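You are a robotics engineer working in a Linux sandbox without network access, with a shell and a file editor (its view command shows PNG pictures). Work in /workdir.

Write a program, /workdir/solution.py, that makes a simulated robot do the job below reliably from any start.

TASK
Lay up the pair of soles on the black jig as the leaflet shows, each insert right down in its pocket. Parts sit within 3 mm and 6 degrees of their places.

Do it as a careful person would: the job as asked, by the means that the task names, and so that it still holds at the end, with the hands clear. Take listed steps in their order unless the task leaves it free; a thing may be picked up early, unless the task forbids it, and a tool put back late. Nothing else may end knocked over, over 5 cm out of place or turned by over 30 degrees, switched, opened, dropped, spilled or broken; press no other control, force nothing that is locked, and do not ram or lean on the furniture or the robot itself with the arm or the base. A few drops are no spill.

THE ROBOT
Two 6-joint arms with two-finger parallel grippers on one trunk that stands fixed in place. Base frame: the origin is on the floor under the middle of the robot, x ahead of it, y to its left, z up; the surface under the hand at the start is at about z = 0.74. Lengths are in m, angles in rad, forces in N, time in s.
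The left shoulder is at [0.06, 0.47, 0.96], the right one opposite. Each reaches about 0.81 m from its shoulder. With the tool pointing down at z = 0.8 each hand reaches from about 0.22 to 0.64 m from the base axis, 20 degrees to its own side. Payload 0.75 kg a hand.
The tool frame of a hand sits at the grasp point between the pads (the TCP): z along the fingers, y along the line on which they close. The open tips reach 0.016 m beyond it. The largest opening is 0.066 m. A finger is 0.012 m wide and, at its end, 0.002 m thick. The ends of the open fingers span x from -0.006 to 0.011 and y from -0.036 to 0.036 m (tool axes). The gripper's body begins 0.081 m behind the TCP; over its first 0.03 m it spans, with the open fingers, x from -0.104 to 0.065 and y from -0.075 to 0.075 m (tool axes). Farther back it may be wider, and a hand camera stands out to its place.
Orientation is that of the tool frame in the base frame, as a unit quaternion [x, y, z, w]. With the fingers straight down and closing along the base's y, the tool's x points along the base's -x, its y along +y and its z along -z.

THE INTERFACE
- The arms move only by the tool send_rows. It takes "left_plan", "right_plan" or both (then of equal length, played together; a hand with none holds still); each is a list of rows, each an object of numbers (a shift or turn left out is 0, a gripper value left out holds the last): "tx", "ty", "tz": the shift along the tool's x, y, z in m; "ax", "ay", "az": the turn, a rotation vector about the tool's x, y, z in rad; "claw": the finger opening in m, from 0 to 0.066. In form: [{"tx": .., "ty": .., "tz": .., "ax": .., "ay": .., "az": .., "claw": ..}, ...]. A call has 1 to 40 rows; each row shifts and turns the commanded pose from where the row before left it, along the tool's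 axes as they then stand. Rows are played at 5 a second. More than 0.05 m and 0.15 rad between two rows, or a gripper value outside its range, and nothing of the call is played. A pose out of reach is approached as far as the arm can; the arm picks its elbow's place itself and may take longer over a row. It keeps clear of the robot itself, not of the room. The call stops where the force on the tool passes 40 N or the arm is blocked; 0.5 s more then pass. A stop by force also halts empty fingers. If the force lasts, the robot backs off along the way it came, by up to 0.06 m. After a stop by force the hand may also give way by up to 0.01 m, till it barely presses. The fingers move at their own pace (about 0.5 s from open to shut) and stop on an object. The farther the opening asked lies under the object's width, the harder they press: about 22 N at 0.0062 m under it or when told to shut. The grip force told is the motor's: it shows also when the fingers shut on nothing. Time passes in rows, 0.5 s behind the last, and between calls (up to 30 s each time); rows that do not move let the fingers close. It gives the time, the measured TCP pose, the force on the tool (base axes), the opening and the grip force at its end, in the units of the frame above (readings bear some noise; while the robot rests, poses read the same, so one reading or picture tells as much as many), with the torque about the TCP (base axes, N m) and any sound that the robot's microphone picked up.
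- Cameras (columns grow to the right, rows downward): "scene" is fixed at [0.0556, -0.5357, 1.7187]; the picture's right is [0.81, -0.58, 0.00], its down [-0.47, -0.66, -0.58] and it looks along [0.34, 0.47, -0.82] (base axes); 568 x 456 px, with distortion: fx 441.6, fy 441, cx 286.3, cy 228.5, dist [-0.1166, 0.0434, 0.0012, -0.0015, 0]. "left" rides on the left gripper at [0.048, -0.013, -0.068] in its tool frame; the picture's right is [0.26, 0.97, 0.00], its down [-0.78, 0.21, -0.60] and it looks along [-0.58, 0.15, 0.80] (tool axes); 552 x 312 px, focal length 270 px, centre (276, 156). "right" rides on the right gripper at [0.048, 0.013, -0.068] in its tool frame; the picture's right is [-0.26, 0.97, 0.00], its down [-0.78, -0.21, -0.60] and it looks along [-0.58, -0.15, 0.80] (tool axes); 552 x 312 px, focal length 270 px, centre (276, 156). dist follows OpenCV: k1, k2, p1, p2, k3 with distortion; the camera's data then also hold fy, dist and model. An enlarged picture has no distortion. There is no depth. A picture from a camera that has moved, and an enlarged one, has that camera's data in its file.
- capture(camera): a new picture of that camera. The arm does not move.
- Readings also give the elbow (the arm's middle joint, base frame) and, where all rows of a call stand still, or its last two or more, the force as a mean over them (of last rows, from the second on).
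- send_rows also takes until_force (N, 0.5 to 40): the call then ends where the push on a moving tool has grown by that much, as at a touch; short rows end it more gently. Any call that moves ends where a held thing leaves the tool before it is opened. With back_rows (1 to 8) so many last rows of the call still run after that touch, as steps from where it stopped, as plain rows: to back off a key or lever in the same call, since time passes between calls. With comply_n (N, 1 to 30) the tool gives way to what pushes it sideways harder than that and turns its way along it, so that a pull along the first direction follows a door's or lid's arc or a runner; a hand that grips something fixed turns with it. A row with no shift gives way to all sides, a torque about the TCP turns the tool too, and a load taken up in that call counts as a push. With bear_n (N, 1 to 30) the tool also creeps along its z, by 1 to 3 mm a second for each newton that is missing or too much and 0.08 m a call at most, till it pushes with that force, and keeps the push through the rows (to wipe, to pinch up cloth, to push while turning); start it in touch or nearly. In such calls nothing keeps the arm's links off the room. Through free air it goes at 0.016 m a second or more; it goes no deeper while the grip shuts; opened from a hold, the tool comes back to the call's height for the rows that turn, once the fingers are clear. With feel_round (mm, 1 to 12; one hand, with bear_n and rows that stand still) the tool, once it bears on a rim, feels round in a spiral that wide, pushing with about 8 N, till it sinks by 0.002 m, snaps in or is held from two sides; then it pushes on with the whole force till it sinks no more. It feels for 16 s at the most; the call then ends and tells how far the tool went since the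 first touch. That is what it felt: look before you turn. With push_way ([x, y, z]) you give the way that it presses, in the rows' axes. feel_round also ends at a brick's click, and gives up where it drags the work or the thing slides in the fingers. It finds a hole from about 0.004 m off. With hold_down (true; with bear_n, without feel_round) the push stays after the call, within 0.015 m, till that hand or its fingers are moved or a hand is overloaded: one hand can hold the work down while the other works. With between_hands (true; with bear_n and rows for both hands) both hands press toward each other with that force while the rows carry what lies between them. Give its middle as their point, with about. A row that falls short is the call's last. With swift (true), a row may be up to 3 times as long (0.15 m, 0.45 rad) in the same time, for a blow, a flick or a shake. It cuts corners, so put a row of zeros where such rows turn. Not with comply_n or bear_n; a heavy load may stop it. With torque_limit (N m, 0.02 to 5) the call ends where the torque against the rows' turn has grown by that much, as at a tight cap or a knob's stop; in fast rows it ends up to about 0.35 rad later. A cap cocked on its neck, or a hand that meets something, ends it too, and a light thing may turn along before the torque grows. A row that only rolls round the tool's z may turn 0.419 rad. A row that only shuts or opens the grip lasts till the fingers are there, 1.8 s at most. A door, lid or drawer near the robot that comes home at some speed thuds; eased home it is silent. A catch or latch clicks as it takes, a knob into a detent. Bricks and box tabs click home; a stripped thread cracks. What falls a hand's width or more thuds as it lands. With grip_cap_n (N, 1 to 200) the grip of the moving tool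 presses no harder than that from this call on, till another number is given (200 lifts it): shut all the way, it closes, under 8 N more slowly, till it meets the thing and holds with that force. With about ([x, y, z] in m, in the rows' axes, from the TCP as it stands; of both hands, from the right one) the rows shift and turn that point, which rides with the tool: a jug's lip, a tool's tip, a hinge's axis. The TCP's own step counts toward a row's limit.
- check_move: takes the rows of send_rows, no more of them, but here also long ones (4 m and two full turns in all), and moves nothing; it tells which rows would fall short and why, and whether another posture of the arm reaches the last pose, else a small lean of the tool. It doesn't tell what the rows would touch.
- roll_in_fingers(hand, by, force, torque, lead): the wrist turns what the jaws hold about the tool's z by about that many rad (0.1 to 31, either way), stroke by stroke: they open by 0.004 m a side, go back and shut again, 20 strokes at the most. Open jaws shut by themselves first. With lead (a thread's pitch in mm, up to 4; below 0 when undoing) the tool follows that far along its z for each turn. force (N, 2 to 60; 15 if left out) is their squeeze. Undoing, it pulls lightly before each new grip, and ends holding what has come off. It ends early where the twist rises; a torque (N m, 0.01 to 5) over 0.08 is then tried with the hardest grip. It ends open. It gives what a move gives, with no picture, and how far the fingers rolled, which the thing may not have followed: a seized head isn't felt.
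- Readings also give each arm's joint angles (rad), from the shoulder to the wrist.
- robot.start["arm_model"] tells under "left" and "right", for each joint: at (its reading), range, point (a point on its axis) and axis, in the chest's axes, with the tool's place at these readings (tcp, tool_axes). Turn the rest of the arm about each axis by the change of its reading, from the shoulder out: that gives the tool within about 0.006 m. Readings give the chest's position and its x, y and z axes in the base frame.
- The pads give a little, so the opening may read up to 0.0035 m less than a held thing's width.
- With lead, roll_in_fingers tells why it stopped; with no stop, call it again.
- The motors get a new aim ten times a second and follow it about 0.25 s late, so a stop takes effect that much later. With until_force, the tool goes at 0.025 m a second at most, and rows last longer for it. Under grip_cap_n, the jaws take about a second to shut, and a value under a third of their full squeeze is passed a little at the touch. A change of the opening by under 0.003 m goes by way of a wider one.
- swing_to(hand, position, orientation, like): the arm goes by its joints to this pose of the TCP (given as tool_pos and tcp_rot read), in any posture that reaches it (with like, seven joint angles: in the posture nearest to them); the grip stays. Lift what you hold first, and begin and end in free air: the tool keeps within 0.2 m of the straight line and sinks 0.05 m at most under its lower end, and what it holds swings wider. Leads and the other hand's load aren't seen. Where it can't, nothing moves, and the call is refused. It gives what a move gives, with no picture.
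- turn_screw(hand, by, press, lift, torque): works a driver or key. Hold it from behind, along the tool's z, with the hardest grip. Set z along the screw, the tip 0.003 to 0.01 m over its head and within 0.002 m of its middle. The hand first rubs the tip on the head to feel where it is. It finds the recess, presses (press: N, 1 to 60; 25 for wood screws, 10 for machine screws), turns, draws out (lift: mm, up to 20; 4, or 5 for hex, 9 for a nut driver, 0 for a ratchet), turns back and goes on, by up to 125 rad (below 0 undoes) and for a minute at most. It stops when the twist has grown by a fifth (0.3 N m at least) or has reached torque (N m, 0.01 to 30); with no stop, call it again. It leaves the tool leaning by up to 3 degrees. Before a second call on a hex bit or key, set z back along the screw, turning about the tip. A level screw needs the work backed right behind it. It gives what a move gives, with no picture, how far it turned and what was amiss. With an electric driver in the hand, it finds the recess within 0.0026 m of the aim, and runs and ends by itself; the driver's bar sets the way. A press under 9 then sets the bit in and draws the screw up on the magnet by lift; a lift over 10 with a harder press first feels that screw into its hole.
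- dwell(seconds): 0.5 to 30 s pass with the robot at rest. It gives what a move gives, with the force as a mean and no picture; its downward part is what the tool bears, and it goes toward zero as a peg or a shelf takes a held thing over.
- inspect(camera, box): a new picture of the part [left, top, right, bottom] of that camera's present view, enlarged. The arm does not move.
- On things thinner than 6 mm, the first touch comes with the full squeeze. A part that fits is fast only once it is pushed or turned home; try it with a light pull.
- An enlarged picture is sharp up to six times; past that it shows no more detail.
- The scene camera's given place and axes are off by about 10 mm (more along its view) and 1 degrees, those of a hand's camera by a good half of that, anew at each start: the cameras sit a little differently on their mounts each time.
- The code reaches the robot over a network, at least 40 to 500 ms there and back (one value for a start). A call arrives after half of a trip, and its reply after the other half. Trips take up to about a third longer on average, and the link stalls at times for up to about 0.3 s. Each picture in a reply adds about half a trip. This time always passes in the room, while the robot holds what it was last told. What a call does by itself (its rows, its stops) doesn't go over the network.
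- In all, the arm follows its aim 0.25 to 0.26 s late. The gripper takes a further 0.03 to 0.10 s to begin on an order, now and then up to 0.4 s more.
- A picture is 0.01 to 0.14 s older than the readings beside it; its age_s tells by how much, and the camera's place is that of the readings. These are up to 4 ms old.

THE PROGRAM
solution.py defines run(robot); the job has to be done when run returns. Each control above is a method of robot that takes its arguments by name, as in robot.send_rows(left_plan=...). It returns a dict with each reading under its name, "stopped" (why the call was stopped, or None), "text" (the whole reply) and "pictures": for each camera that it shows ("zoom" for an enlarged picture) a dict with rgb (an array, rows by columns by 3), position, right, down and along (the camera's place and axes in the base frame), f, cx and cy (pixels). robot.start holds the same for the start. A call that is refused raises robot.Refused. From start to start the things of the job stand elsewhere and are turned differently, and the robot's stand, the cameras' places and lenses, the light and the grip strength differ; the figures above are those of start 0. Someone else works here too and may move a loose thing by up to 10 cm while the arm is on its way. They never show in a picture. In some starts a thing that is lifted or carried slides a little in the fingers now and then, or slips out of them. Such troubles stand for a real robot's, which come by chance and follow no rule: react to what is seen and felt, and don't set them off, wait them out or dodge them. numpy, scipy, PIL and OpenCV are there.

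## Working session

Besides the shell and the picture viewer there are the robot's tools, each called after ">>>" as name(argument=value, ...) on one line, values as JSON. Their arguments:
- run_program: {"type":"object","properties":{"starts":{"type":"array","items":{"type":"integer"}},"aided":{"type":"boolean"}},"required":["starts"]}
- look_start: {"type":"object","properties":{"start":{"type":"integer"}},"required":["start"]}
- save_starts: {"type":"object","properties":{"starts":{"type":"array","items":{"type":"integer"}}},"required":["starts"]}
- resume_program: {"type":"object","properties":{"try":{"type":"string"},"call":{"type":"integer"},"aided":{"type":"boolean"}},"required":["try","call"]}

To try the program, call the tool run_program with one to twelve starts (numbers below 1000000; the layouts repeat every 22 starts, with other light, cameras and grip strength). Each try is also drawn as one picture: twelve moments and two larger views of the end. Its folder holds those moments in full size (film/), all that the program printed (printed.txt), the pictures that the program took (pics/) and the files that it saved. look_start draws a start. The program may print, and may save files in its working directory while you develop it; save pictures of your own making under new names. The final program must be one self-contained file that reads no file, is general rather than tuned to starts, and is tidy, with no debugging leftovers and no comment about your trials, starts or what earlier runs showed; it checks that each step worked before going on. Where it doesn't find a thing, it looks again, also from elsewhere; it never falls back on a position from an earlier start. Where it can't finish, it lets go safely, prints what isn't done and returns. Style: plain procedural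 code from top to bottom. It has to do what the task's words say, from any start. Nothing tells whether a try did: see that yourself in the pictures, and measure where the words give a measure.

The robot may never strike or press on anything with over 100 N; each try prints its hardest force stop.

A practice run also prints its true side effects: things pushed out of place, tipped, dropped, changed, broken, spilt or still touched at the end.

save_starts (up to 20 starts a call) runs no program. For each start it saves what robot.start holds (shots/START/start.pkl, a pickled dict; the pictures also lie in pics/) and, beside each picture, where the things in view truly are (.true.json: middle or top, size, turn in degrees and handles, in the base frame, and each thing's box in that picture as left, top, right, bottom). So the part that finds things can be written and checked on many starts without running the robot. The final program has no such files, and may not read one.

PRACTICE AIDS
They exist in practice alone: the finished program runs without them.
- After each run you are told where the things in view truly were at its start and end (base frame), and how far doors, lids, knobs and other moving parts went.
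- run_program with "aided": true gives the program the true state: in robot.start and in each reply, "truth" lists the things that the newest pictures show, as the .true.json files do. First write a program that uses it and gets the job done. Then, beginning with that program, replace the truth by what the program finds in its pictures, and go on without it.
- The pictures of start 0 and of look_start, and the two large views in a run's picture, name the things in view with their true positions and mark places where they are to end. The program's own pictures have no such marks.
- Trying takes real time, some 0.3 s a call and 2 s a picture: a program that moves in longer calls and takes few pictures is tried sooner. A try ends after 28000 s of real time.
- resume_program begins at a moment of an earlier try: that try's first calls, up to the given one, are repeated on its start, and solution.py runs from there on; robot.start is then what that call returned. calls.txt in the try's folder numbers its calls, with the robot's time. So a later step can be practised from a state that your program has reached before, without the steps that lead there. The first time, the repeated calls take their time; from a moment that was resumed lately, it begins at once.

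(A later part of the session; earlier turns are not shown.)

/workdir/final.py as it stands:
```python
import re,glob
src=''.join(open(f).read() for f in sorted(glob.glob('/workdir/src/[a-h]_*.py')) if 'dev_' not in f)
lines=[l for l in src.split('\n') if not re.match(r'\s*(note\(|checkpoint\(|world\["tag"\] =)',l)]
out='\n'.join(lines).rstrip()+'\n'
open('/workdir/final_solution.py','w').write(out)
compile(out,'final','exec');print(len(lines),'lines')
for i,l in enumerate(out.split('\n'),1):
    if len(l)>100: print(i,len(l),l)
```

>>> run_program(starts=[69,75,76,77,78,79,80,81,82,83,87,21], aided=true)

```text
start 69: the program ran to its end; ended at 573 s after 258 calls; force stops 0; side effects: none; picture: runs/042_start69/film.png
truly, at the start (base frame, m): left-foot outsole middle [0.552, 0.177, 0.749], turned 2.0 degrees; left-foot midsole middle [0.512, -0.269, 0.752], turned 167.0 degrees; heel cushion middle [0.338, 0.151, 0.746], turned 73.0 degrees; arch shank middle [0.547, -0.057, 0.755], turned 154.0 degrees; forefoot pad middle [0.351, -0.287, 0.744], turned -16.0 degrees; right-foot outsole middle [0.481, 0.395, 0.749], turned 176.0 degrees; right-foot midsole middle [0.637, -0.4, 0.752], turned -177.0 degrees; heel cushion middle [0.421, 0.301, 0.746], turned -29.0 degrees; arch shank middle [0.344, -0.252, 0.749], turned -39.0 degrees; forefoot pad middle [0.364, -0.371, 0.744], turned 172.0 degrees; shank rest middle [0.348, 0.01, 0.745], turned -90.0 degrees
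truly, at the end (base frame, m): left-foot outsole middle [0.552, 0.177, 0.749], turned 2.0 degrees; left-foot midsole middle [0.512, -0.269, 0.752], turned 167.0 degrees; heel cushion middle [0.338, 0.151, 0.746], turned 73.0 degrees; arch shank middle [0.587, -0.227, 0.743], turned -178.0 degrees; forefoot pad middle [0.344, -0.194, 0.744], turned -118.0 degrees; right-foot outsole middle [0.481, 0.395, 0.749], turned 176.0 degrees; right-foot midsole middle [0.637, -0.4, 0.752], turned -177.0 degrees; heel cushion middle [0.421, 0.301, 0.746], turned -29.0 degrees; arch shank middle [0.406, -0.31, 0.743], turned -59.0 degrees; forefoot pad middle [0.364, -0.371, 0.744], turned 172.0 degrees; shank rest middle [0.348, -0.11, 0.745], turned -90.0 degrees; shank rest middle [0.348, 0.01, 0.745], turned -90.0 degrees
[True, True, True]

start 75: the program ran to its end; ended at 267 s after 119 calls; force stops 0; side effects: none; picture: runs/042_start75/film.png
truly, at the start (base frame, m): left-foot outsole middle [0.529, 0.145, 0.749], turned 0.0 degrees; left-foot midsole middle [0.604, -0.24, 0.752], turned 169.0 degrees; heel cushion middle [0.424, 0.286, 0.746], turned -2.0 degrees; arch shank middle [0.485, -0.05, 0.755], turned 46.0 degrees; forefoot pad middle [0.363, -0.269, 0.744], turned -172.0 degrees; right-foot outsole middle [0.56, 0.376, 0.749], turned 98.0 degrees; right-foot midsole middle [0.605, -0.428, 0.752], turned -137.0 degrees; heel cushion middle [0.344, 0.083, 0.746], turned -21.0 degrees; forefoot pad middle [0.376, -0.371, 0.744], turned -22.0 degrees; shank rest middle [0.348, 0.01, 0.745], turned -90.0 degrees; shank rest middle [0.343, -0.069, 0.745], turned -90.0 degrees
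truly, at the end (base frame, m): left-foot outsole middle [0.529, 0.145, 0.749], turned 0.0 degrees; left-foot midsole middle [0.604, -0.24, 0.752], turned 169.0 degrees; arch shank middle [0.43, -0.221, 0.743], turned -180.0 degrees; forefoot pad middle [0.363, -0.269, 0.744], turned -172.0 degrees; right-foot outsole middle [0.56, 0.376, 0.749], turned 98.0 degrees; right-foot midsole middle [0.605, -0.428, 0.752], turned -137.0 degrees; heel cushion middle [0.344, 0.083, 0.746], turned -21.0 degrees; arch shank middle [0.35, -0.183, 0.743], turned 78.0 degrees; forefoot pad middle [0.376, -0.371, 0.744], turned -22.0 degrees; shank rest middle [0.347, -0.07, 0.745], turned -89.0 degrees; shank rest middle [0.348, 0.01, 0.745], turned -90.0 degrees
[True, True, True]

start 76: the program ran to its end; ended at 282 s after 122 calls; force stops 0; side effects: none; picture: runs/042_start76/film.png
truly, at the start (base frame, m): left-foot outsole middle [0.484, 0.15, 0.749], turned -4.0 degrees; left-foot midsole middle [0.519, -0.235, 0.752], turned 0.0 degrees; heel cushion middle [0.296, 0.12, 0.746], turned 107.0 degrees; arch shank middle [0.454, 0.042, 0.755], turned -60.0 degrees; forefoot pad middle [0.36, -0.26, 0.744], turned 125.0 degrees; right-foot outsole middle [0.412, 0.363, 0.749], turned 175.0 degrees; right-foot midsole middle [0.463, -0.399, 0.752], turned 18.0 degrees; heel cushion middle [0.381, 0.261, 0.746], turned 122.0 degrees; arch shank middle [0.332, -0.101, 0.754], turned -42.0 degrees; forefoot pad middle [0.299, -0.176, 0.744], turned 156.0 degrees; shank rest middle [0.298, 0.01, 0.745], turned -90.0 degrees; shank rest middle [0.301, -0.069, 0.745], turned -101.0 degrees
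truly, at the end (base frame, m): left-foot outsole middle [0.484, 0.15, 0.749], turned -4.0 degrees; left-foot midsole middle [0.519, -0.235, 0.752], turned 0.0 degrees; arch shank middle [0.455, 0.22, 0.743], turned -180.0 degrees; forefoot pad middle [0.36, -0.26, 0.744], turned 125.0 degrees; right-foot outsole middle [0.412, 0.363, 0.749], turned 175.0 degrees; right-foot midsole middle [0.463, -0.399, 0.752], turned 18.0 degrees; heel cushion middle [0.381, 0.261, 0.746], turned 122.0 degrees; arch shank middle [0.298, -0.243, 0.743], turned 30.0 degrees; forefoot pad middle [0.299, -0.176, 0.744], turned 156.0 degrees; shank rest middle [0.301, -0.069, 0.745], turned -101.0 degrees; shank rest middle [0.298, 0.01, 0.745], turned -90.0 degrees
[True, True, True]

start 77: the program ran to its end; ended at 440 s after 208 calls; force stops 0; side effects: none; picture: runs/042_start77/film.png
truly, at the start (base frame, m): left-foot outsole middle [0.596, 0.137, 0.749], turned -163.0 degrees; left-foot midsole middle [0.553, -0.288, 0.752], turned -177.0 degrees; heel cushion middle [0.407, 0.141, 0.746], turned -82.0 degrees; arch shank middle [0.329, -0.205, 0.743], turned -84.0 degrees; forefoot pad middle [0.352, -0.207, 0.748], turned -44.0 degrees; right-foot outsole middle [0.54, 0.342, 0.749], turned -27.0 degrees; right-foot midsole middle [0.59, -0.436, 0.752], turned -173.0 degrees; heel cushion middle [0.386, 0.303, 0.746], turned 81.0 degrees; arch shank middle [0.456, -0.103, 0.755], turned -100.0 degrees; shank rest middle [0.348, 0.01, 0.745], turned -90.0 degrees; shank rest middle [0.348, -0.11, 0.745], turned -90.0 degrees
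truly, at the end (base frame, m): left-foot outsole middle [0.596, 0.137, 0.749], turned -163.0 degrees; left-foot midsole middle [0.553, -0.288, 0.752], turned -177.0 degrees; heel cushion middle [0.407, 0.141, 0.746], turned -82.0 degrees; arch shank middle [0.422, -0.216, 0.743], turned 165.0 degrees; forefoot pad middle [0.384, -0.295, 0.744], turned -1.0 degrees; right-foot outsole middle [0.54, 0.342, 0.749], turned -27.0 degrees; right-foot midsole middle [0.59, -0.436, 0.752], turned -173.0 degrees; heel cushion middle [0.386, 0.303, 0.746], turned 81.0 degrees; arch shank middle [0.502, -0.214, 0.743], turned 165.0 degrees; forefoot pad middle [0.366, -0.384, 0.744], turned 86.0 degrees; shank rest middle [0.348, -0.11, 0.745], turned -90.0 degrees; shank rest middle [0.348, 0.01, 0.745], turned -90.0 degrees
[True, True, True]

start 78: the program ran to its end; ended at 248 s after 110 calls; force stops 0; side effects: none; picture: runs/042_start78/film.png
truly, at the start (base frame, m): left-foot outsole middle [0.433, 0.108, 0.749], turned 4.0 degrees; left-foot midsole middle [0.547, -0.286, 0.752], turned 179.0 degrees; heel cushion middle [0.275, 0.072, 0.746], turned 143.0 degrees; arch shank middle [0.455, -0.197, 0.755], turned -169.0 degrees; forefoot pad middle [0.305, -0.286, 0.744], turned 70.0 degrees; right-foot outsole middle [0.586, 0.299, 0.749], turned 105.0 degrees; right-foot midsole middle [0.561, -0.426, 0.752], turned -19.0 degrees; heel cushion middle [0.417, 0.253, 0.746], turned -164.0 degrees; arch shank middle [0.448, -0.032, 0.755], turned -60.0 degrees; forefoot pad middle [0.324, -0.47, 0.744], turned -106.0 degrees; shank rest middle [0.298, -0.04, 0.745], turned -90.0 degrees; shank rest middle [0.298, -0.16, 0.745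], turned -90.0 degrees
truly, at the end (base frame, m): left-foot outsole middle [0.433, 0.108, 0.749], turned 4.0 degrees; left-foot midsole middle [0.547, -0.286, 0.752], turned 179.0 degrees; heel cushion middle [0.275, 0.072, 0.746], turned 143.0 degrees; arch shank middle [0.414, -0.323, 0.743], turned 105.0 degrees; forefoot pad middle [0.305, -0.286, 0.744], turned 70.0 degrees; right-foot outsole middle [0.586, 0.299, 0.749], turned 105.0 degrees; right-foot midsole middle [0.561, -0.426, 0.752], turned -19.0 degrees; heel cushion middle [0.417, 0.253, 0.746], turned -164.0 degrees; arch shank middle [0.375, -0.264, 0.743], turned 0.0 degrees; forefoot pad middle [0.324, -0.47, 0.744], turned -106.0 degrees; shank rest middle [0.298, -0.16, 0.745], turned -90.0 degrees; shank rest middle [0.298, -0.04, 0.745], turned -90.0 degrees
[True, True, True]

start 79: the program ran to its end; ended at 411 s after 193 calls; force stops 0; side effects: none; picture: runs/042_start79/film.png
truly, at the start (base frame, m): left-foot outsole middle [0.56, 0.191, 0.749], turned 1.0 degrees; left-foot midsole middle [0.606, -0.271, 0.752], turned 163.0 degrees; heel cushion middle [0.346, 0.186, 0.746], turned -8.0 degrees; arch shank middle [0.435, 0.087, 0.743], turned 178.0 degrees; forefoot pad middle [0.358, -0.4, 0.744], turned 93.0 degrees; right-foot outsole middle [0.585, 0.353, 0.749], turned 147.0 degrees; right-foot midsole middle [0.587, -0.462, 0.752], turned -143.0 degrees; heel cushion middle [0.387, 0.365, 0.746], turned 80.0 degrees; arch shank middle [0.358, -0.379, 0.751], turned -46.0 degrees; forefoot pad middle [0.416, -0.237, 0.744], turned -57.0 degrees; shank rest middle [0.348, 0.01, 0.745], turned -90.0 degrees; shank rest middle [0.348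, -0.11, 0.745], turned -90.0 degrees
truly, at the end (base frame, m): left-foot outsole middle [0.56, 0.191, 0.749], turned 1.0 degrees; left-foot midsole middle [0.606, -0.271, 0.752], turned 163.0 degrees; heel cushion middle [0.346, 0.186, 0.746], turned -8.0 degrees; arch shank middle [0.367, 0.108, 0.743], turned -149.0 degrees; forefoot pad middle [0.363, -0.397, 0.744], turned 92.0 degrees; right-foot outsole middle [0.585, 0.353, 0.749], turned 147.0 degrees; right-foot midsole middle [0.587, -0.462, 0.752], turned -143.0 degrees; heel cushion middle [0.387, 0.365, 0.746], turned 80.0 degrees; arch shank middle [0.411, -0.294, 0.743], turned 179.0 degrees; forefoot pad middle [0.416, -0.237, 0.744], turned -57.0 degrees; shank rest middle [0.348, -0.11, 0.745], turned -90.0 degrees; shank rest middle [0.348, 0.01, 0.745], turned -90.0 degrees
[True, True, True]

start 80: the program ran to its end; ended at 311 s after 153 calls; force stops 0; side effects: none; picture: runs/042_start80/film.png
truly, at the start (base frame, m): left-foot outsole middle [0.539, 0.128, 0.749], turned -177.0 degrees; left-foot midsole middle [0.533, -0.251, 0.752], turned -2.0 degrees; heel cushion middle [0.352, 0.085, 0.746], turned -122.0 degrees; arch shank middle [0.35, -0.234, 0.752], turned -118.0 degrees; forefoot pad middle [0.357, -0.247, 0.744], turned -118.0 degrees; right-foot outsole middle [0.542, 0.326, 0.749], turned 54.0 degrees; right-foot midsole middle [0.514, -0.361, 0.752], turned -8.0 degrees; heel cushion middle [0.338, 0.34, 0.746], turned 146.0 degrees; arch shank middle [0.362, 0.251, 0.743], turned 91.0 degrees; forefoot pad middle [0.351, -0.319, 0.744], turned -66.0 degrees; shank rest middle [0.348, 0.01, 0.745], turned -90.0 degrees; leaflet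 middle [0.812, -0.084, 0.873], turned -79.0 degrees
truly, at the end (base frame, m): left-foot outsole middle [0.539, 0.128, 0.749], turned -177.0 degrees; left-foot midsole middle [0.533, -0.251, 0.752], turned -2.0 degrees; heel cushion middle [0.352, 0.085, 0.746], turned -122.0 degrees; arch shank middle [0.365, -0.383, 0.743], turned -120.0 degrees; forefoot pad middle [0.357, -0.247, 0.744], turned -118.0 degrees; right-foot outsole middle [0.542, 0.326, 0.749], turned 54.0 degrees; heel cushion middle [0.338, 0.34, 0.746], turned 146.0 degrees; arch shank middle [0.407, 0.178, 0.743], turned 15.0 degrees; forefoot pad middle [0.351, -0.319, 0.744], turned -66.0 degrees; shank rest middle [0.348, -0.11, 0.745], turned -90.0 degrees; shank rest middle [0.348, 0.01, 0.745], turned -90.0 degrees
[True, True, True]

start 81: the program ran to its end; ended at 255 s after 110 calls; force stops 0; side effects: none; picture: runs/042_start81/film.png
truly, at the start (base frame, m): left-foot outsole middle [0.501, 0.151, 0.749], turned -6.0 degrees; left-foot midsole middle [0.546, -0.266, 0.752], turned 176.0 degrees; heel cushion middle [0.444, 0.398, 0.746], turned 24.0 degrees; arch shank middle [0.551, -0.168, 0.755], turned -93.0 degrees; forefoot pad middle [0.341, -0.195, 0.744], turned 162.0 degrees; right-foot outsole middle [0.507, 0.276, 0.749], turned -7.0 degrees; right-foot midsole middle [0.593, -0.46, 0.752], turned -140.0 degrees; heel cushion middle [0.34, 0.125, 0.746], turned 123.0 degrees; arch shank middle [0.414, -0.113, 0.755], turned 45.0 degrees; forefoot pad middle [0.375, -0.44, 0.744], turned -149.0 degrees; shank rest middle [0.348, -0.11, 0.745], turned -90.0 degrees; shank rest middle [0.348, 0.01, 0.745], turned -90.0 degrees
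truly, at the end (base frame, m): left-foot outsole middle [0.501, 0.151, 0.749], turned -6.0 degrees; left-foot midsole middle [0.546, -0.266, 0.752], turned 176.0 degrees; heel cushion middle [0.444, 0.398, 0.746], turned 24.0 degrees; arch shank middle [0.408, -0.222, 0.743], turned 30.0 degrees; forefoot pad middle [0.341, -0.195, 0.744], turned 162.0 degrees; right-foot outsole middle [0.507, 0.276, 0.749], turned -7.0 degrees; right-foot midsole middle [0.593, -0.46, 0.752], turned -140.0 degrees; arch shank middle [0.387, -0.28, 0.743], turned -179.0 degrees; forefoot pad middle [0.375, -0.44, 0.744], turned -149.0 degrees; shank rest middle [0.348, -0.11, 0.745], turned -90.0 degrees; shank rest middle [0.348, 0.01, 0.745], turned -90.0 degrees
[True, True, True]

start 82: the program ran to its end; ended at 256 s after 120 calls; force stops 0; side effects: none; picture: runs/042_start82/film.png
truly, at the start (base frame, m): left-foot outsole middle [0.561, 0.117, 0.749], turned 23.0 degrees; left-foot midsole middle [0.435, -0.343, 0.752], turned -174.0 degrees; heel cushion middle [0.336, 0.13, 0.746], turned 159.0 degrees; arch shank middle [0.555, -0.136, 0.755], turned 177.0 degrees; forefoot pad middle [0.262, -0.266, 0.744], turned 24.0 degrees; right-foot outsole middle [0.503, 0.285, 0.749], turned 167.0 degrees; right-foot midsole middle [0.6, -0.492, 0.752], turned 23.0 degrees; heel cushion middle [0.303, 0.043, 0.746], turned 142.0 degrees; arch shank middle [0.307, -0.081, 0.753], turned 40.0 degrees; forefoot pad middle [0.373, -0.445, 0.744], turned -160.0 degrees; shank rest middle [0.302, -0.057, 0.745], turned -92.0 degrees; shank rest middle [0.298, -0.16, 0.745], turned -90.0 degrees
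truly, at the end (base frame, m): left-foot outsole middle [0.561, 0.117, 0.749], turned 23.0 degrees; left-foot midsole middle [0.435, -0.343, 0.752], turned -174.0 degrees; heel cushion middle [0.336, 0.13, 0.746], turned 159.0 degrees; arch shank middle [0.532, -0.277, 0.743], turned 165.0 degrees; forefoot pad middle [0.262, -0.266, 0.744], turned 24.0 degrees; right-foot outsole middle [0.503, 0.285, 0.749], turned 167.0 degrees; right-foot midsole middle [0.6, -0.492, 0.752], turned 23.0 degrees; heel cushion middle [0.303, 0.043, 0.746], turned 142.0 degrees; arch shank middle [0.39, 0.082, 0.743], turned -135.0 degrees; forefoot pad middle [0.373, -0.445, 0.744], turned -160.0 degrees; shank rest middle [0.298, -0.16, 0.745], turned -90.0 degrees; shank rest middle [0.302, -0.057, 0.745], turned -92.0 degrees
[True, True, True]

start 83: the program ran to its end; ended at 272 s after 120 calls; force stops 0; side effects: none; picture: runs/042_start83/film.png
truly, at the start (base frame, m): left-foot outsole middle [0.482, 0.158, 0.749], turned 2.0 degrees; left-foot midsole middle [0.453, -0.265, 0.752], turned -178.0 degrees; heel cushion middle [0.271, 0.175, 0.746], turned 80.0 degrees; forefoot pad middle [0.265, -0.225, 0.744], turned 34.0 degrees; right-foot outsole middle [0.356, 0.332, 0.749], turned -130.0 degrees; right-foot midsole middle [0.613, -0.417, 0.752], turned 38.0 degrees; heel cushion middle [0.286, 0.12, 0.746], turned 3.0 degrees; arch shank middle [0.322, 0.05, 0.749], turned -17.0 degrees; shank rest middle [0.298, 0.01, 0.745], turned -90.0 degrees; shank rest middle [0.298, -0.11, 0.745], turned -90.0 degrees
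truly, at the end (base frame, m): left-foot outsole middle [0.482, 0.158, 0.749], turned 2.0 degrees; left-foot midsole middle [0.453, -0.265, 0.752], turned -178.0 degrees; heel cushion middle [0.271, 0.175, 0.746], turned 80.0 degrees; arch shank middle [0.307, -0.185, 0.743], turned -46.0 degrees; forefoot pad middle [0.265, -0.225, 0.744], turned 34.0 degrees; right-foot outsole middle [0.356, 0.332, 0.749], turned -130.0 degrees; right-foot midsole middle [0.613, -0.417, 0.752], turned 38.0 degrees; heel cushion middle [0.286, 0.12, 0.746], turned 3.0 degrees; arch shank middle [0.333, 0.156, 0.743], turned -76.0 degrees; forefoot pad middle [0.382, -0.355, 0.744], turned 135.0 degrees; shank rest middle [0.298, -0.11, 0.745], turned -90.0 degrees; shank rest middle [0.298, 0.01, 0.745], turned -90.0 degrees
[True, True, True]

start 87: the program ran to its end; ended at 284 s after 124 calls; force stops 0; side effects: none; picture: runs/042_start87/film.png
truly, at the start (base frame, m): left-foot outsole middle [0.555, 0.174, 0.749], turned 4.0 degrees; left-foot midsole middle [0.539, -0.283, 0.752], turned 166.0 degrees; heel cushion middle [0.388, 0.206, 0.746], turned -160.0 degrees; arch shank middle [0.537, -0.195, 0.743], turned 6.0 degrees; forefoot pad middle [0.352, -0.283, 0.744], turned 154.0 degrees; right-foot outsole middle [0.513, 0.347, 0.749], turned 22.0 degrees; right-foot midsole middle [0.458, -0.481, 0.752], turned -130.0 degrees; heel cushion middle [0.386, 0.14, 0.746], turned 140.0 degrees; arch shank middle [0.343, -0.172, 0.754], turned 47.0 degrees; forefoot pad middle [0.316, -0.374, 0.744], turned 88.0 degrees; shank rest middle [0.298, -0.11, 0.745], turned -90.0 degrees
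truly, at the end (base frame, m): left-foot outsole middle [0.555, 0.174, 0.749], turned 4.0 degrees; left-foot midsole middle [0.539, -0.283, 0.752], turned 166.0 degrees; heel cushion middle [0.388, 0.206, 0.746], turned -160.0 degrees; arch shank middle [0.61, -0.24, 0.743], turned -1.0 degrees; forefoot pad middle [0.352, -0.283, 0.744], turned 154.0 degrees; right-foot outsole middle [0.513, 0.347, 0.749], turned 22.0 degrees; right-foot midsole middle [0.458, -0.481, 0.752], turned -130.0 degrees; heel cushion middle [0.386, 0.14, 0.746], turned 140.0 degrees; arch shank middle [0.29, -0.24, 0.743], turned 0.0 degrees; forefoot pad middle [0.316, -0.374, 0.744], turned 88.0 degrees; shank rest middle [0.298, -0.11, 0.745], turned -90.0 degrees; shank rest middle [0.298, 0.01, 0.745], turned -90.0 degrees
[True, True, True]

start 21: the program ran to its end; ended at 294 s after 123 calls; force stops 0; side effects: none; picture: runs/042_start21/film.png
truly, at the start (base frame, m): left-foot outsole middle [0.555, 0.174, 0.749], turned 4.0 degrees; left-foot midsole middle [0.539, -0.283, 0.752], turned 166.0 degrees; heel cushion middle [0.388, 0.206, 0.746], turned -160.0 degrees; arch shank middle [0.537, -0.194, 0.743], turned 6.0 degrees; forefoot pad middle [0.352, -0.283, 0.744], turned 154.0 degrees; right-foot outsole middle [0.513, 0.347, 0.749], turned 22.0 degrees; right-foot midsole middle [0.458, -0.481, 0.752], turned -130.0 degrees; heel cushion middle [0.386, 0.14, 0.746], turned 140.0 degrees; arch shank middle [0.343, -0.172, 0.754], turned 47.0 degrees; forefoot pad middle [0.316, -0.374, 0.744], turned 88.0 degrees; shank rest middle [0.298, 0.01, 0.745], turned -90.0 degrees; shank rest middle [0.298, -0.11, 0.745], turned -90.0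 degrees
truly, at the end (base frame, m): left-foot outsole middle [0.555, 0.174, 0.749], turned 4.0 degrees; left-foot midsole middle [0.539, -0.283, 0.752], turned 166.0 degrees; heel cushion middle [0.388, 0.206, 0.746], turned -160.0 degrees; arch shank middle [0.611, -0.239, 0.743], turned 0.0 degrees; forefoot pad middle [0.352, -0.283, 0.744], turned 154.0 degrees; right-foot outsole middle [0.513, 0.347, 0.749], turned 22.0 degrees; right-foot midsole middle [0.458, -0.481, 0.752], turned -130.0 degrees; heel cushion middle [0.386, 0.14, 0.746], turned 140.0 degrees; arch shank middle [0.41, -0.22, 0.743], turned 30.0 degrees; forefoot pad middle [0.316, -0.374, 0.744], turned 88.0 degrees; shank rest middle [0.298, -0.11, 0.745], turned -90.0 degrees; shank rest middle [0.298, 0.01, 0.745], turned -90.0 degrees
[True, True, True]
```

```bash
cd /workdir; ls; cp -r src src_v11 2>/dev/null; grep -E "UNPILE|UNCOVER|DRAG|likeliest|look shank|NOT HELD|DROPPED|blocked" runs/042_start69/notes.txt | cut -c1-220 | head -60
```

```text
__pycache__
cal2.py
cal4.py
dev
e1.py
e2.py
ed.py
final.py
final_solution.py
jigfit.py
kin.py
mk.sh
mont.py
off.py
old
pics
runs
shape.py
shots
solution.py
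src
src_v1
src_v10
src_v2
src_v3
src_v4
src_v5
src_v6
src_v7
src_v8
src_v9
start0
t.py
t10.py
t11.py
t12.py
t13.py
t14.py
t15.py
t16.py
t17.py
t18.py
t19.py
t2.py
t20.py
t21.py
t22.py
t23.py
t24.py
t25.py
t26.py
t27.py
t28.py
t29.py
t3.py
t30.py
t31.py
t32.py
t33.py
t34.py
t4.py
t40.py
t41.py
t42.py
t43.py
t44.py
t45.py
t46.py
t47.py
t48.py
t49.py
t5.py
t50.py
t51.py
t52.py
t53.py
t54.py
t55.py
t56.py
t57.py
t58.py
t59.py
t6.py
t60.py
t61.py
t62.py
t63.py
t64.py
t65.py
t66.py
t67.py
t7.py
t8.py
t9.py
tmp
vis0.py
136.0 likeliest left outsole [0.65, 0.3, 0.18, 0.11] [array([0.5628, 0.1632, 0.7399])]
136.0 likeliest right outsole [0.65, 0.3, 0.09, 0.04] [array([0.4968, 0.3821, 0.7398])]
136.0 likeliest left midsole [0.83, 0.32, 0.3, 0.24] [array([ 0.5139, -0.28  ,  0.7389])]
136.0 likeliest right midsole [0.8, 0.3, 0.06, 0.06] [array([ 0.6353, -0.4157,  0.7391])]
136.0 likeliest cushion [0.85, 0.71, 0.51, 0.43] [array([0.4358, 0.2899, 0.74  ])]
136.0 likeliest shank [0.89, 0.73, 0.51, 0.5] [array([ 0.5538, -0.0693,  0.752 ])]
136.0 likeliest pad [0.8, 0.62, 0.38, 0.37] [array([ 0.3651, -0.3796,  0.74  ])]
136.0 likeliest cushion [0.71, 0.43, 0.3, 0.28] [array([0.3496, 0.1401, 0.74  ])]
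136.0 likeliest shank [0.73, 0.51, 0.4, 0.3] [array([ 0.3432, -0.2654,  0.74  ])]
136.0 likeliest pad [0.62, 0.3, 0.28, 0.26] [array([ 0.3532, -0.2974,  0.74  ])]
176.9   look shank 1 [(np.float64(1.0), np.float64(1.0), True), (np.float64(1.0), np.float64(1.0), True)]
179.5   look shank 2 [(np.float64(0.97), np.float64(2.0), True), (np.float64(0.97), np.float64(2.0), True), (np.float64(0.97), np.float64(2.0), True)]
203.7   look shank 1 [(np.float64(0.98), np.float64(1.0), True), (np.float64(0.98), np.float64(1.0), True)]
206.6   look shank 2 [(np.float64(0.95), np.float64(2.0), True), (np.float64(0.96), np.float64(2.0), True), (np.float64(0.93), np.float64(2.0), True)]
230.8   look shank 1 [(np.float64(0.98), np.float64(1.0), True), (np.float64(0.98), np.float64(1.0), True)]
233.7   look shank 2 [(np.float64(0.94), np.float64(2.0), True), (np.float64(0.94), np.float64(2.0), True), (np.float64(0.94), np.float64(2.0), True)]
242.3   NOT HELD 0.0
268.8   look shank 1 [(np.float64(0.98), np.float64(1.0), True), (np.float64(0.98), np.float64(1.0), True)]
271.7   look shank 2 [(np.float64(0.95), np.float64(2.0), True), (np.float64(0.95), np.float64(2.0), True), (np.float64(0.95), np.float64(2.0), True)]
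279.9   NOT HELD 0.0
306.5   look shank 1 [(np.float64(1.0), np.float64(1.0), True), (np.float64(1.0), np.float64(1.0), True)]
309.7   look shank 2 [(np.float64(0.95), np.float64(2.0), True), (np.float64(0.95), np.float64(2.0), True), (np.float64(0.93), np.float64(2.0), True)]
329.8   NOT HELD 0.0
363.3   look shank 2 [(np.float64(0.99), np.float64(1.9), True), (np.float64(0.99), np.float64(1.9), True), (np.float64(0.99), np.float64(1.9), True)]
363.3 DRAG shank [ 0.5505 -0.0794  0.7509] [-0.0212 -0.0212  0.    ] [ 0.551  -0.0782  0.7567] {'centre': [0.544, -0.065, 0.755], 'yaw': 168.0, 'tilt': 0, 'foot_top_z': [0.752, 0.758]}
406.8 likeliest shank [0.84, 0.58, 0.32, 0.3] [array([ 0.5281, -0.0984,  0.752 ])]
410.7   look shank 1 [(np.float64(0.98), np.float64(1.0), True), (np.float64(0.98), np.float64(1.0), True)]
413.5   look shank 2 [(np.float64(0.9), np.float64(2.0), True), (np.float64(0.9), np.float64(2.0), True), (np.float64(0.9), np.float64(2.0), True)]
431.0   look shank 1 [(np.float64(0.98), np.float64(1.0), True), (np.float64(0.98), np.float64(1.0), True)]
433.8   look shank 2 [(np.float64(0.95), np.float64(2.0), True), (np.float64(0.96), np.float64(2.0), True), (np.float64(0.96), np.float64(2.0), True)]
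486.6   look shank 2 [(np.float64(0.91), np.float64(2.0), True), (np.float64(0.91), np.float64(2.0), True), (np.float64(0.92), np.float64(2.0), True)]
486.6 UNPILE shank pad [ 0.348  -0.2608  0.7419] 0.0
526.3   look shank 1 [(np.float64(1.0), np.float64(0.69), True)]
529.1   look shank 2 [(np.float64(1.0), np.float64(1.69), True), (np.float64(1.0), np.float64(1.69), True)]
532.8   look shank 1 [(np.float64(0.98), np.float64(1.0), True), (np.float64(0.98), np.float64(1.0), True)]
535.7   look shank 2 [(np.float64(1.0), np.float64(2.0), True), (np.float64(1.0), np.float64(2.0), True), (np.float64(1.0), np.float64(2.0), True)]
```

```bash
cd /workdir; python final.py && cp final_solution.py solution.py; wc solution.py; wc -l src/*
```

```text
1984 lines
 1983 11243 90073 solution.py
   217 src/a_shapes.py
   149 src/b_arm.py
   177 src/c_vision.py
   123 src/d_calib.py
    41 src/dev_log.py
   299 src/e_world.py
   308 src/f_plan.py
   564 src/g_handle.py
   191 src/h_run.py
    40 src/x1.py
    22 src/x10.py
    39 src/x11.py
    17 src/x12.py
    23 src/x13.py
    26 src/x14.py
    27 src/x15.py
    13 src/x16.py
    20 src/x17.py
    22 src/x18.py
    40 src/x2.py
    59 src/x3.py
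    50 src/x4.py
     8 src/x5.py
    58 src/x6.py
    31 src/x7.py
     7 src/x8.py
    21 src/x9.py
  2592 total
```

```bash
cd /workdir; cut -c1-260 runs/042_start69/notes.txt | awk '$1>136' | head -150; cat src/x18.py
```

```text
176.9   look shank 1 [(np.float64(1.0), np.float64(1.0), True), (np.float64(1.0), np.float64(1.0), True)]
179.5   look shank 2 [(np.float64(0.97), np.float64(2.0), True), (np.float64(0.97), np.float64(2.0), True), (np.float64(0.97), np.float64(2.0), True)]
179.5     seen [ -2.896    1.9541   3.7547   0.3552  86.7269 -15.5833] z 0.7558
179.5   moved [ -2.896    1.9541   3.7547   0.3552  86.7269 -15.5833]
192.3   gauge [np.float32(0.009096827), np.float32(0.010540014)] 0.645380102590688 0.9895833333333334 [  3.  -1.   9. -92.  -1.  24.] {'centre': [0.547, -0.057, 0.755], 'yaw': 154.0, 'tilt': 0, 'foot_top_z': [0.752, 0.758]}
192.3 plan shank left cost 11.6 take 4.8 hold -20 0.00 lean 0.70 False [0.37 0.08 0.74] -2.62
203.7   look shank 1 [(np.float64(0.98), np.float64(1.0), True), (np.float64(0.98), np.float64(1.0), True)]
206.6   look shank 2 [(np.float64(0.95), np.float64(2.0), True), (np.float64(0.96), np.float64(2.0), True), (np.float64(0.93), np.float64(2.0), True)]
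206.6     seen [ -1.6961   0.2178   4.9046  -0.4107  98.8847 -30.5956] z 0.7540
206.6   hemmed in inf
219.3   gauge [np.float32(0.010035041), np.float32(0.010943975)] 0.7455608813085246 0.75 [   1.   -1.   10. -149.   -7.   34.] {'centre': [0.547, -0.057, 0.755], 'yaw': 154.0, 'tilt': 0, 'foot_top_z': [0.752, 0.758]}
219.3 plan shank left cost 10.9 take 4.4 hold -15 0.00 lean 0.70 False [0.37 0.08 0.74] -2.62
230.8   look shank 1 [(np.float64(0.98), np.float64(1.0), True), (np.float64(0.98), np.float64(1.0), True)]
233.7   look shank 2 [(np.float64(0.94), np.float64(2.0), True), (np.float64(0.94), np.float64(2.0), True), (np.float64(0.94), np.float64(2.0), True)]
233.7     seen [ -1.4786   0.236    2.4081   0.0819  79.7593 -14.3768] z 0.7526
241.0   down [ 0.7299  0.4323 -0.7598]
242.3   gripped [ 1.2534  0.6872 -0.4502] width 0.0 of 16.0
242.3   NOT HELD 0.0
257.3   gauge [np.float32(0.010997908), np.float32(0.011644678)] 0.7709610737335618 0.7083333333333334 [   2.   -6.   11. -186.  -13.  102.] {'centre': [0.545, -0.061, 0.755], 'yaw': 158.0, 'tilt': 0, 'foot_top_z': [0.752, 0.758]}
257.3 plan shank left cost 11.7 take 3.2 hold -20 0.00 lean 0.77 False [0.39 0.1  0.74] -1.83
268.8   look shank 1 [(np.float64(0.98), np.float64(1.0), True), (np.float64(0.98), np.float64(1.0), True)]
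271.7   look shank 2 [(np.float64(0.95), np.float64(2.0), True), (np.float64(0.95), np.float64(2.0), True), (np.float64(0.95), np.float64(2.0), True)]
271.7     seen [-0.8276  1.5717  3.5562  0.0067 30.6044  0.9415] z 0.7546
278.6   down [-1.4092  0.9738 -2.2711]
279.9   gripped [-0.1525  0.048  -0.7065] width 0.0 of 16.0
279.9   NOT HELD 0.0
295.1   gauge [np.float32(0.01116254), np.float32(0.011382557)] 0.9399212155377634 0.75 [   1.   -5.   12. -198.  -10.   76.] {'centre': [0.545, -0.063, 0.755], 'yaw': 163.0, 'tilt': 0, 'foot_top_z': [0.752, 0.758]}
295.1 plan shank left cost 13.4 take 5.1 hold -15 0.00 lean 0.77 False [0.39 0.1  0.74] -1.83
306.5   look shank 1 [(np.float64(1.0), np.float64(1.0), True), (np.float64(1.0), np.float64(1.0), True)]
309.7   look shank 2 [(np.float64(0.95), np.float64(2.0), True), (np.float64(0.95), np.float64(2.0), True), (np.float64(0.93), np.float64(2.0), True)]
309.7     seen [-1.3265  2.1085  4.1825 -0.014  43.3459  3.7681] z 0.7553
318.6   down [-2.3136  0.9687 -2.3616]
328.5   down [ 0.7546  0.841  -1.9625]
329.8   gripped [ 0.8961  0.3803 -1.9844] width 0.0 of 16.0
329.8   NOT HELD 0.0
345.2   gauge [np.float32(0.010721417), np.float32(0.01121805)] 1.0347012932833068 0.8125 [   2.   -4.   11. -223.  -20.   97.] {'centre': [0.544, -0.065, 0.755], 'yaw': 168.0, 'tilt': 0, 'foot_top_z': [0.752, 0.758]}
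345.2 plan shank right cost 12.0 take 5.7 hold -20 0.00 lean 0.70 False [ 0.61 -0.24  0.74] -0.52
363.3   look shank 2 [(np.float64(0.99), np.float64(1.9), True), (np.float64(0.99), np.float64(1.9), True), (np.float64(0.99), np.float64(1.9), True)]
363.3 DRAG shank [ 0.5505 -0.0794  0.7509] [-0.0212 -0.0212  0.    ] [ 0.551  -0.0782  0.7567] {'centre': [0.544, -0.065, 0.755], 'yaw': 168.0, 'tilt': 0, 'foot_top_z': [0.752, 0.758]}
374.2   pressed [2.578  1.5591 1.4857] [-6.6, -6.3, 11.9]
376.1   stroke [-1.7232 -2.2899  1.4599] [11.7, 11.5, 7.1]
378.2   stroke [-10.8673  -9.4425   1.5337] [11.3, 11.0, 8.0]
379.9   stroke [-16.6649 -14.8318   1.5867] [11.1, 11.0, 8.2]
381.9   stroke [-22.4565 -20.0268   1.737 ] [9.5, 9.8, 9.8]
406.8 likeliest shank [0.84, 0.58, 0.32, 0.3] [array([ 0.5281, -0.0984,  0.752 ])]
406.8 plan shank right cost 4.9 take 0.0 hold 0 0.00 lean 0.42 False [ 0.59 -0.24  0.74] 0.0
410.7   look shank 1 [(np.float64(0.98), np.float64(1.0), True), (np.float64(0.98), np.float64(1.0), True)]
413.5   look shank 2 [(np.float64(0.9), np.float64(2.0), True), (np.float64(0.9), np.float64(2.0), True), (np.float64(0.9), np.float64(2.0), True)]
413.5     seen [   1.1752   -0.8437    1.3776    0.1243 -100.1293  -28.9908] z 0.7534
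413.5   moved [   1.1752   -0.8437    1.3776    0.1243 -100.1293  -28.9908]
423.0   gauge [np.float32(0.008737709), np.float32(0.011007934)] 1.45704025326896 0.9895833333333334 [ -1.   0.  10. -98.  -1.  37.] {'centre': [0.522, -0.086, 0.755], 'yaw': 168.0, 'tilt': 0, 'foot_top_z': [0.752, 0.758]}
423.0 plan shank right cost 6.6 take 1.7 hold 0 0.00 lean 0.42 False [ 0.59 -0.24  0.74] 0.0
431.0   look shank 1 [(np.float64(0.98), np.float64(1.0), True), (np.float64(0.98), np.float64(1.0), True)]
433.8   look shank 2 [(np.float64(0.95), np.float64(2.0), True), (np.float64(0.96), np.float64(2.0), True), (np.float64(0.96), np.float64(2.0), True)]
433.8     seen [  0.4168  -0.4352   0.4263   0.4851 -54.1942 -16.6578] z 0.7510
444.9   down [-0.2646  0.7685  0.9233]
446.2   gripped [-0.6434  2.1011  0.6334] width 14.7 of 16.0
451.2   held fit 1.00 seen 0.56 [-0.6227  2.1562  0.4193 -0.     13.9525 10.2551]
459.4   laid [ 0.199  -0.2247  0.3983 -0.3009 -3.0756 -2.8716]
486.6   look shank 2 [(np.float64(0.91), np.float64(2.0), True), (np.float64(0.91), np.float64(2.0), True), (np.float64(0.92), np.float64(2.0), True)]
486.6 UNPILE shank pad [ 0.348  -0.2608  0.7419] 0.0
486.6 plan pad right cost 4.9 take 0.0 hold 0 1.57 lean 0.42 False [ 0.35 -0.2   0.74] 1.05
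493.3   look pad 1 [(np.float64(0.81), np.float64(1.0), True), (np.float64(0.81), np.float64(1.0), True)]
496.1   look pad 2 [(np.float64(0.82), np.float64(2.0), True), (np.float64(0.82), np.float64(2.0), True), (np.float64(0.82), np.float64(2.0), True)]
496.1     seen [ 0.0862 -2.4322 -0.8304 -0.      0.      3.941 ] z 0.7392
503.2   down [-0.7833 -0.8217 -0.8073]
504.5   gripped [ 0.1125 -0.5118 -1.004 ] width 34.8 of 36.0
511.7   held fit 1.00 seen 0.67 [-0.6577 -0.4313  0.2171 -0.      0.     -6.392 ]
519.8   laid [-1.8268 -0.05   -0.6651  1.6512  1.6955  1.214 ]
523.0 plan shank right cost 5.0 take 0.0 hold 0 0.00 lean 0.42 False [ 0.41 -0.32  0.74] 2.09
526.3   look shank 1 [(np.float64(1.0), np.float64(0.69), True)]
529.1   look shank 2 [(np.float64(1.0), np.float64(1.69), True), (np.float64(1.0), np.float64(1.69), True)]
529.1     seen [ -0.1201  -7.3239  -2.9762   0.1081   2.3807 235.6322] z 0.7390
529.1   moved [ -0.1201  -7.3239  -2.9762   0.       0.     235.6327]
529.1 plan shank right cost 5.0 take 0.0 hold 0 0.00 lean 0.42 False [ 0.41 -0.32  0.74] 2.09
532.8   look shank 1 [(np.float64(0.98), np.float64(1.0), True), (np.float64(0.98), np.float64(1.0), True)]
535.7   look shank 2 [(np.float64(1.0), np.float64(2.0), True), (np.float64(1.0), np.float64(2.0), True), (np.float64(1.0), np.float64(2.0), True)]
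535.7     seen [  0.0165   0.032   -1.7494  -0.0476 -22.2867  -3.641 ] z 0.7372
545.5   down [-0.468   0.7196  1.5649]
546.8   gripped [-1.0113 -1.2808  1.3807] width 14.8 of 16.0
551.9   held fit 0.96 seen 0.58 [-0.2725  2.0319  0.5787  0.0005 17.7066  6.9568]
560.1   laid [ 0.6936  0.6162 -1.683   1.1673  0.428  -1.7013]


def run(robot):
    world.clear()
    world.update(robot=Spy(robot), laid={})
    set_up_arms(robot.start)
    try:
        get_ready()
        ok = [all(set_aside(part) for part in lying_parts()[::-1])]
        for part in [p for p in world["parts"] if p["name"] not in INSERTS]:
            unpile(part)
        for part in [p for p in world["parts"] if p["name"] == "shank"]:
            for _ in range(6):
                if part["lifted"] or not (part["pose"] is not None or find(part)):
                    break
                if unpile(part):
                    set_aside(part, away_from=part["pose"])
            ok.append(part["lifted"])
        print(ok)
    finally:
        withdraw()
        dump()
```

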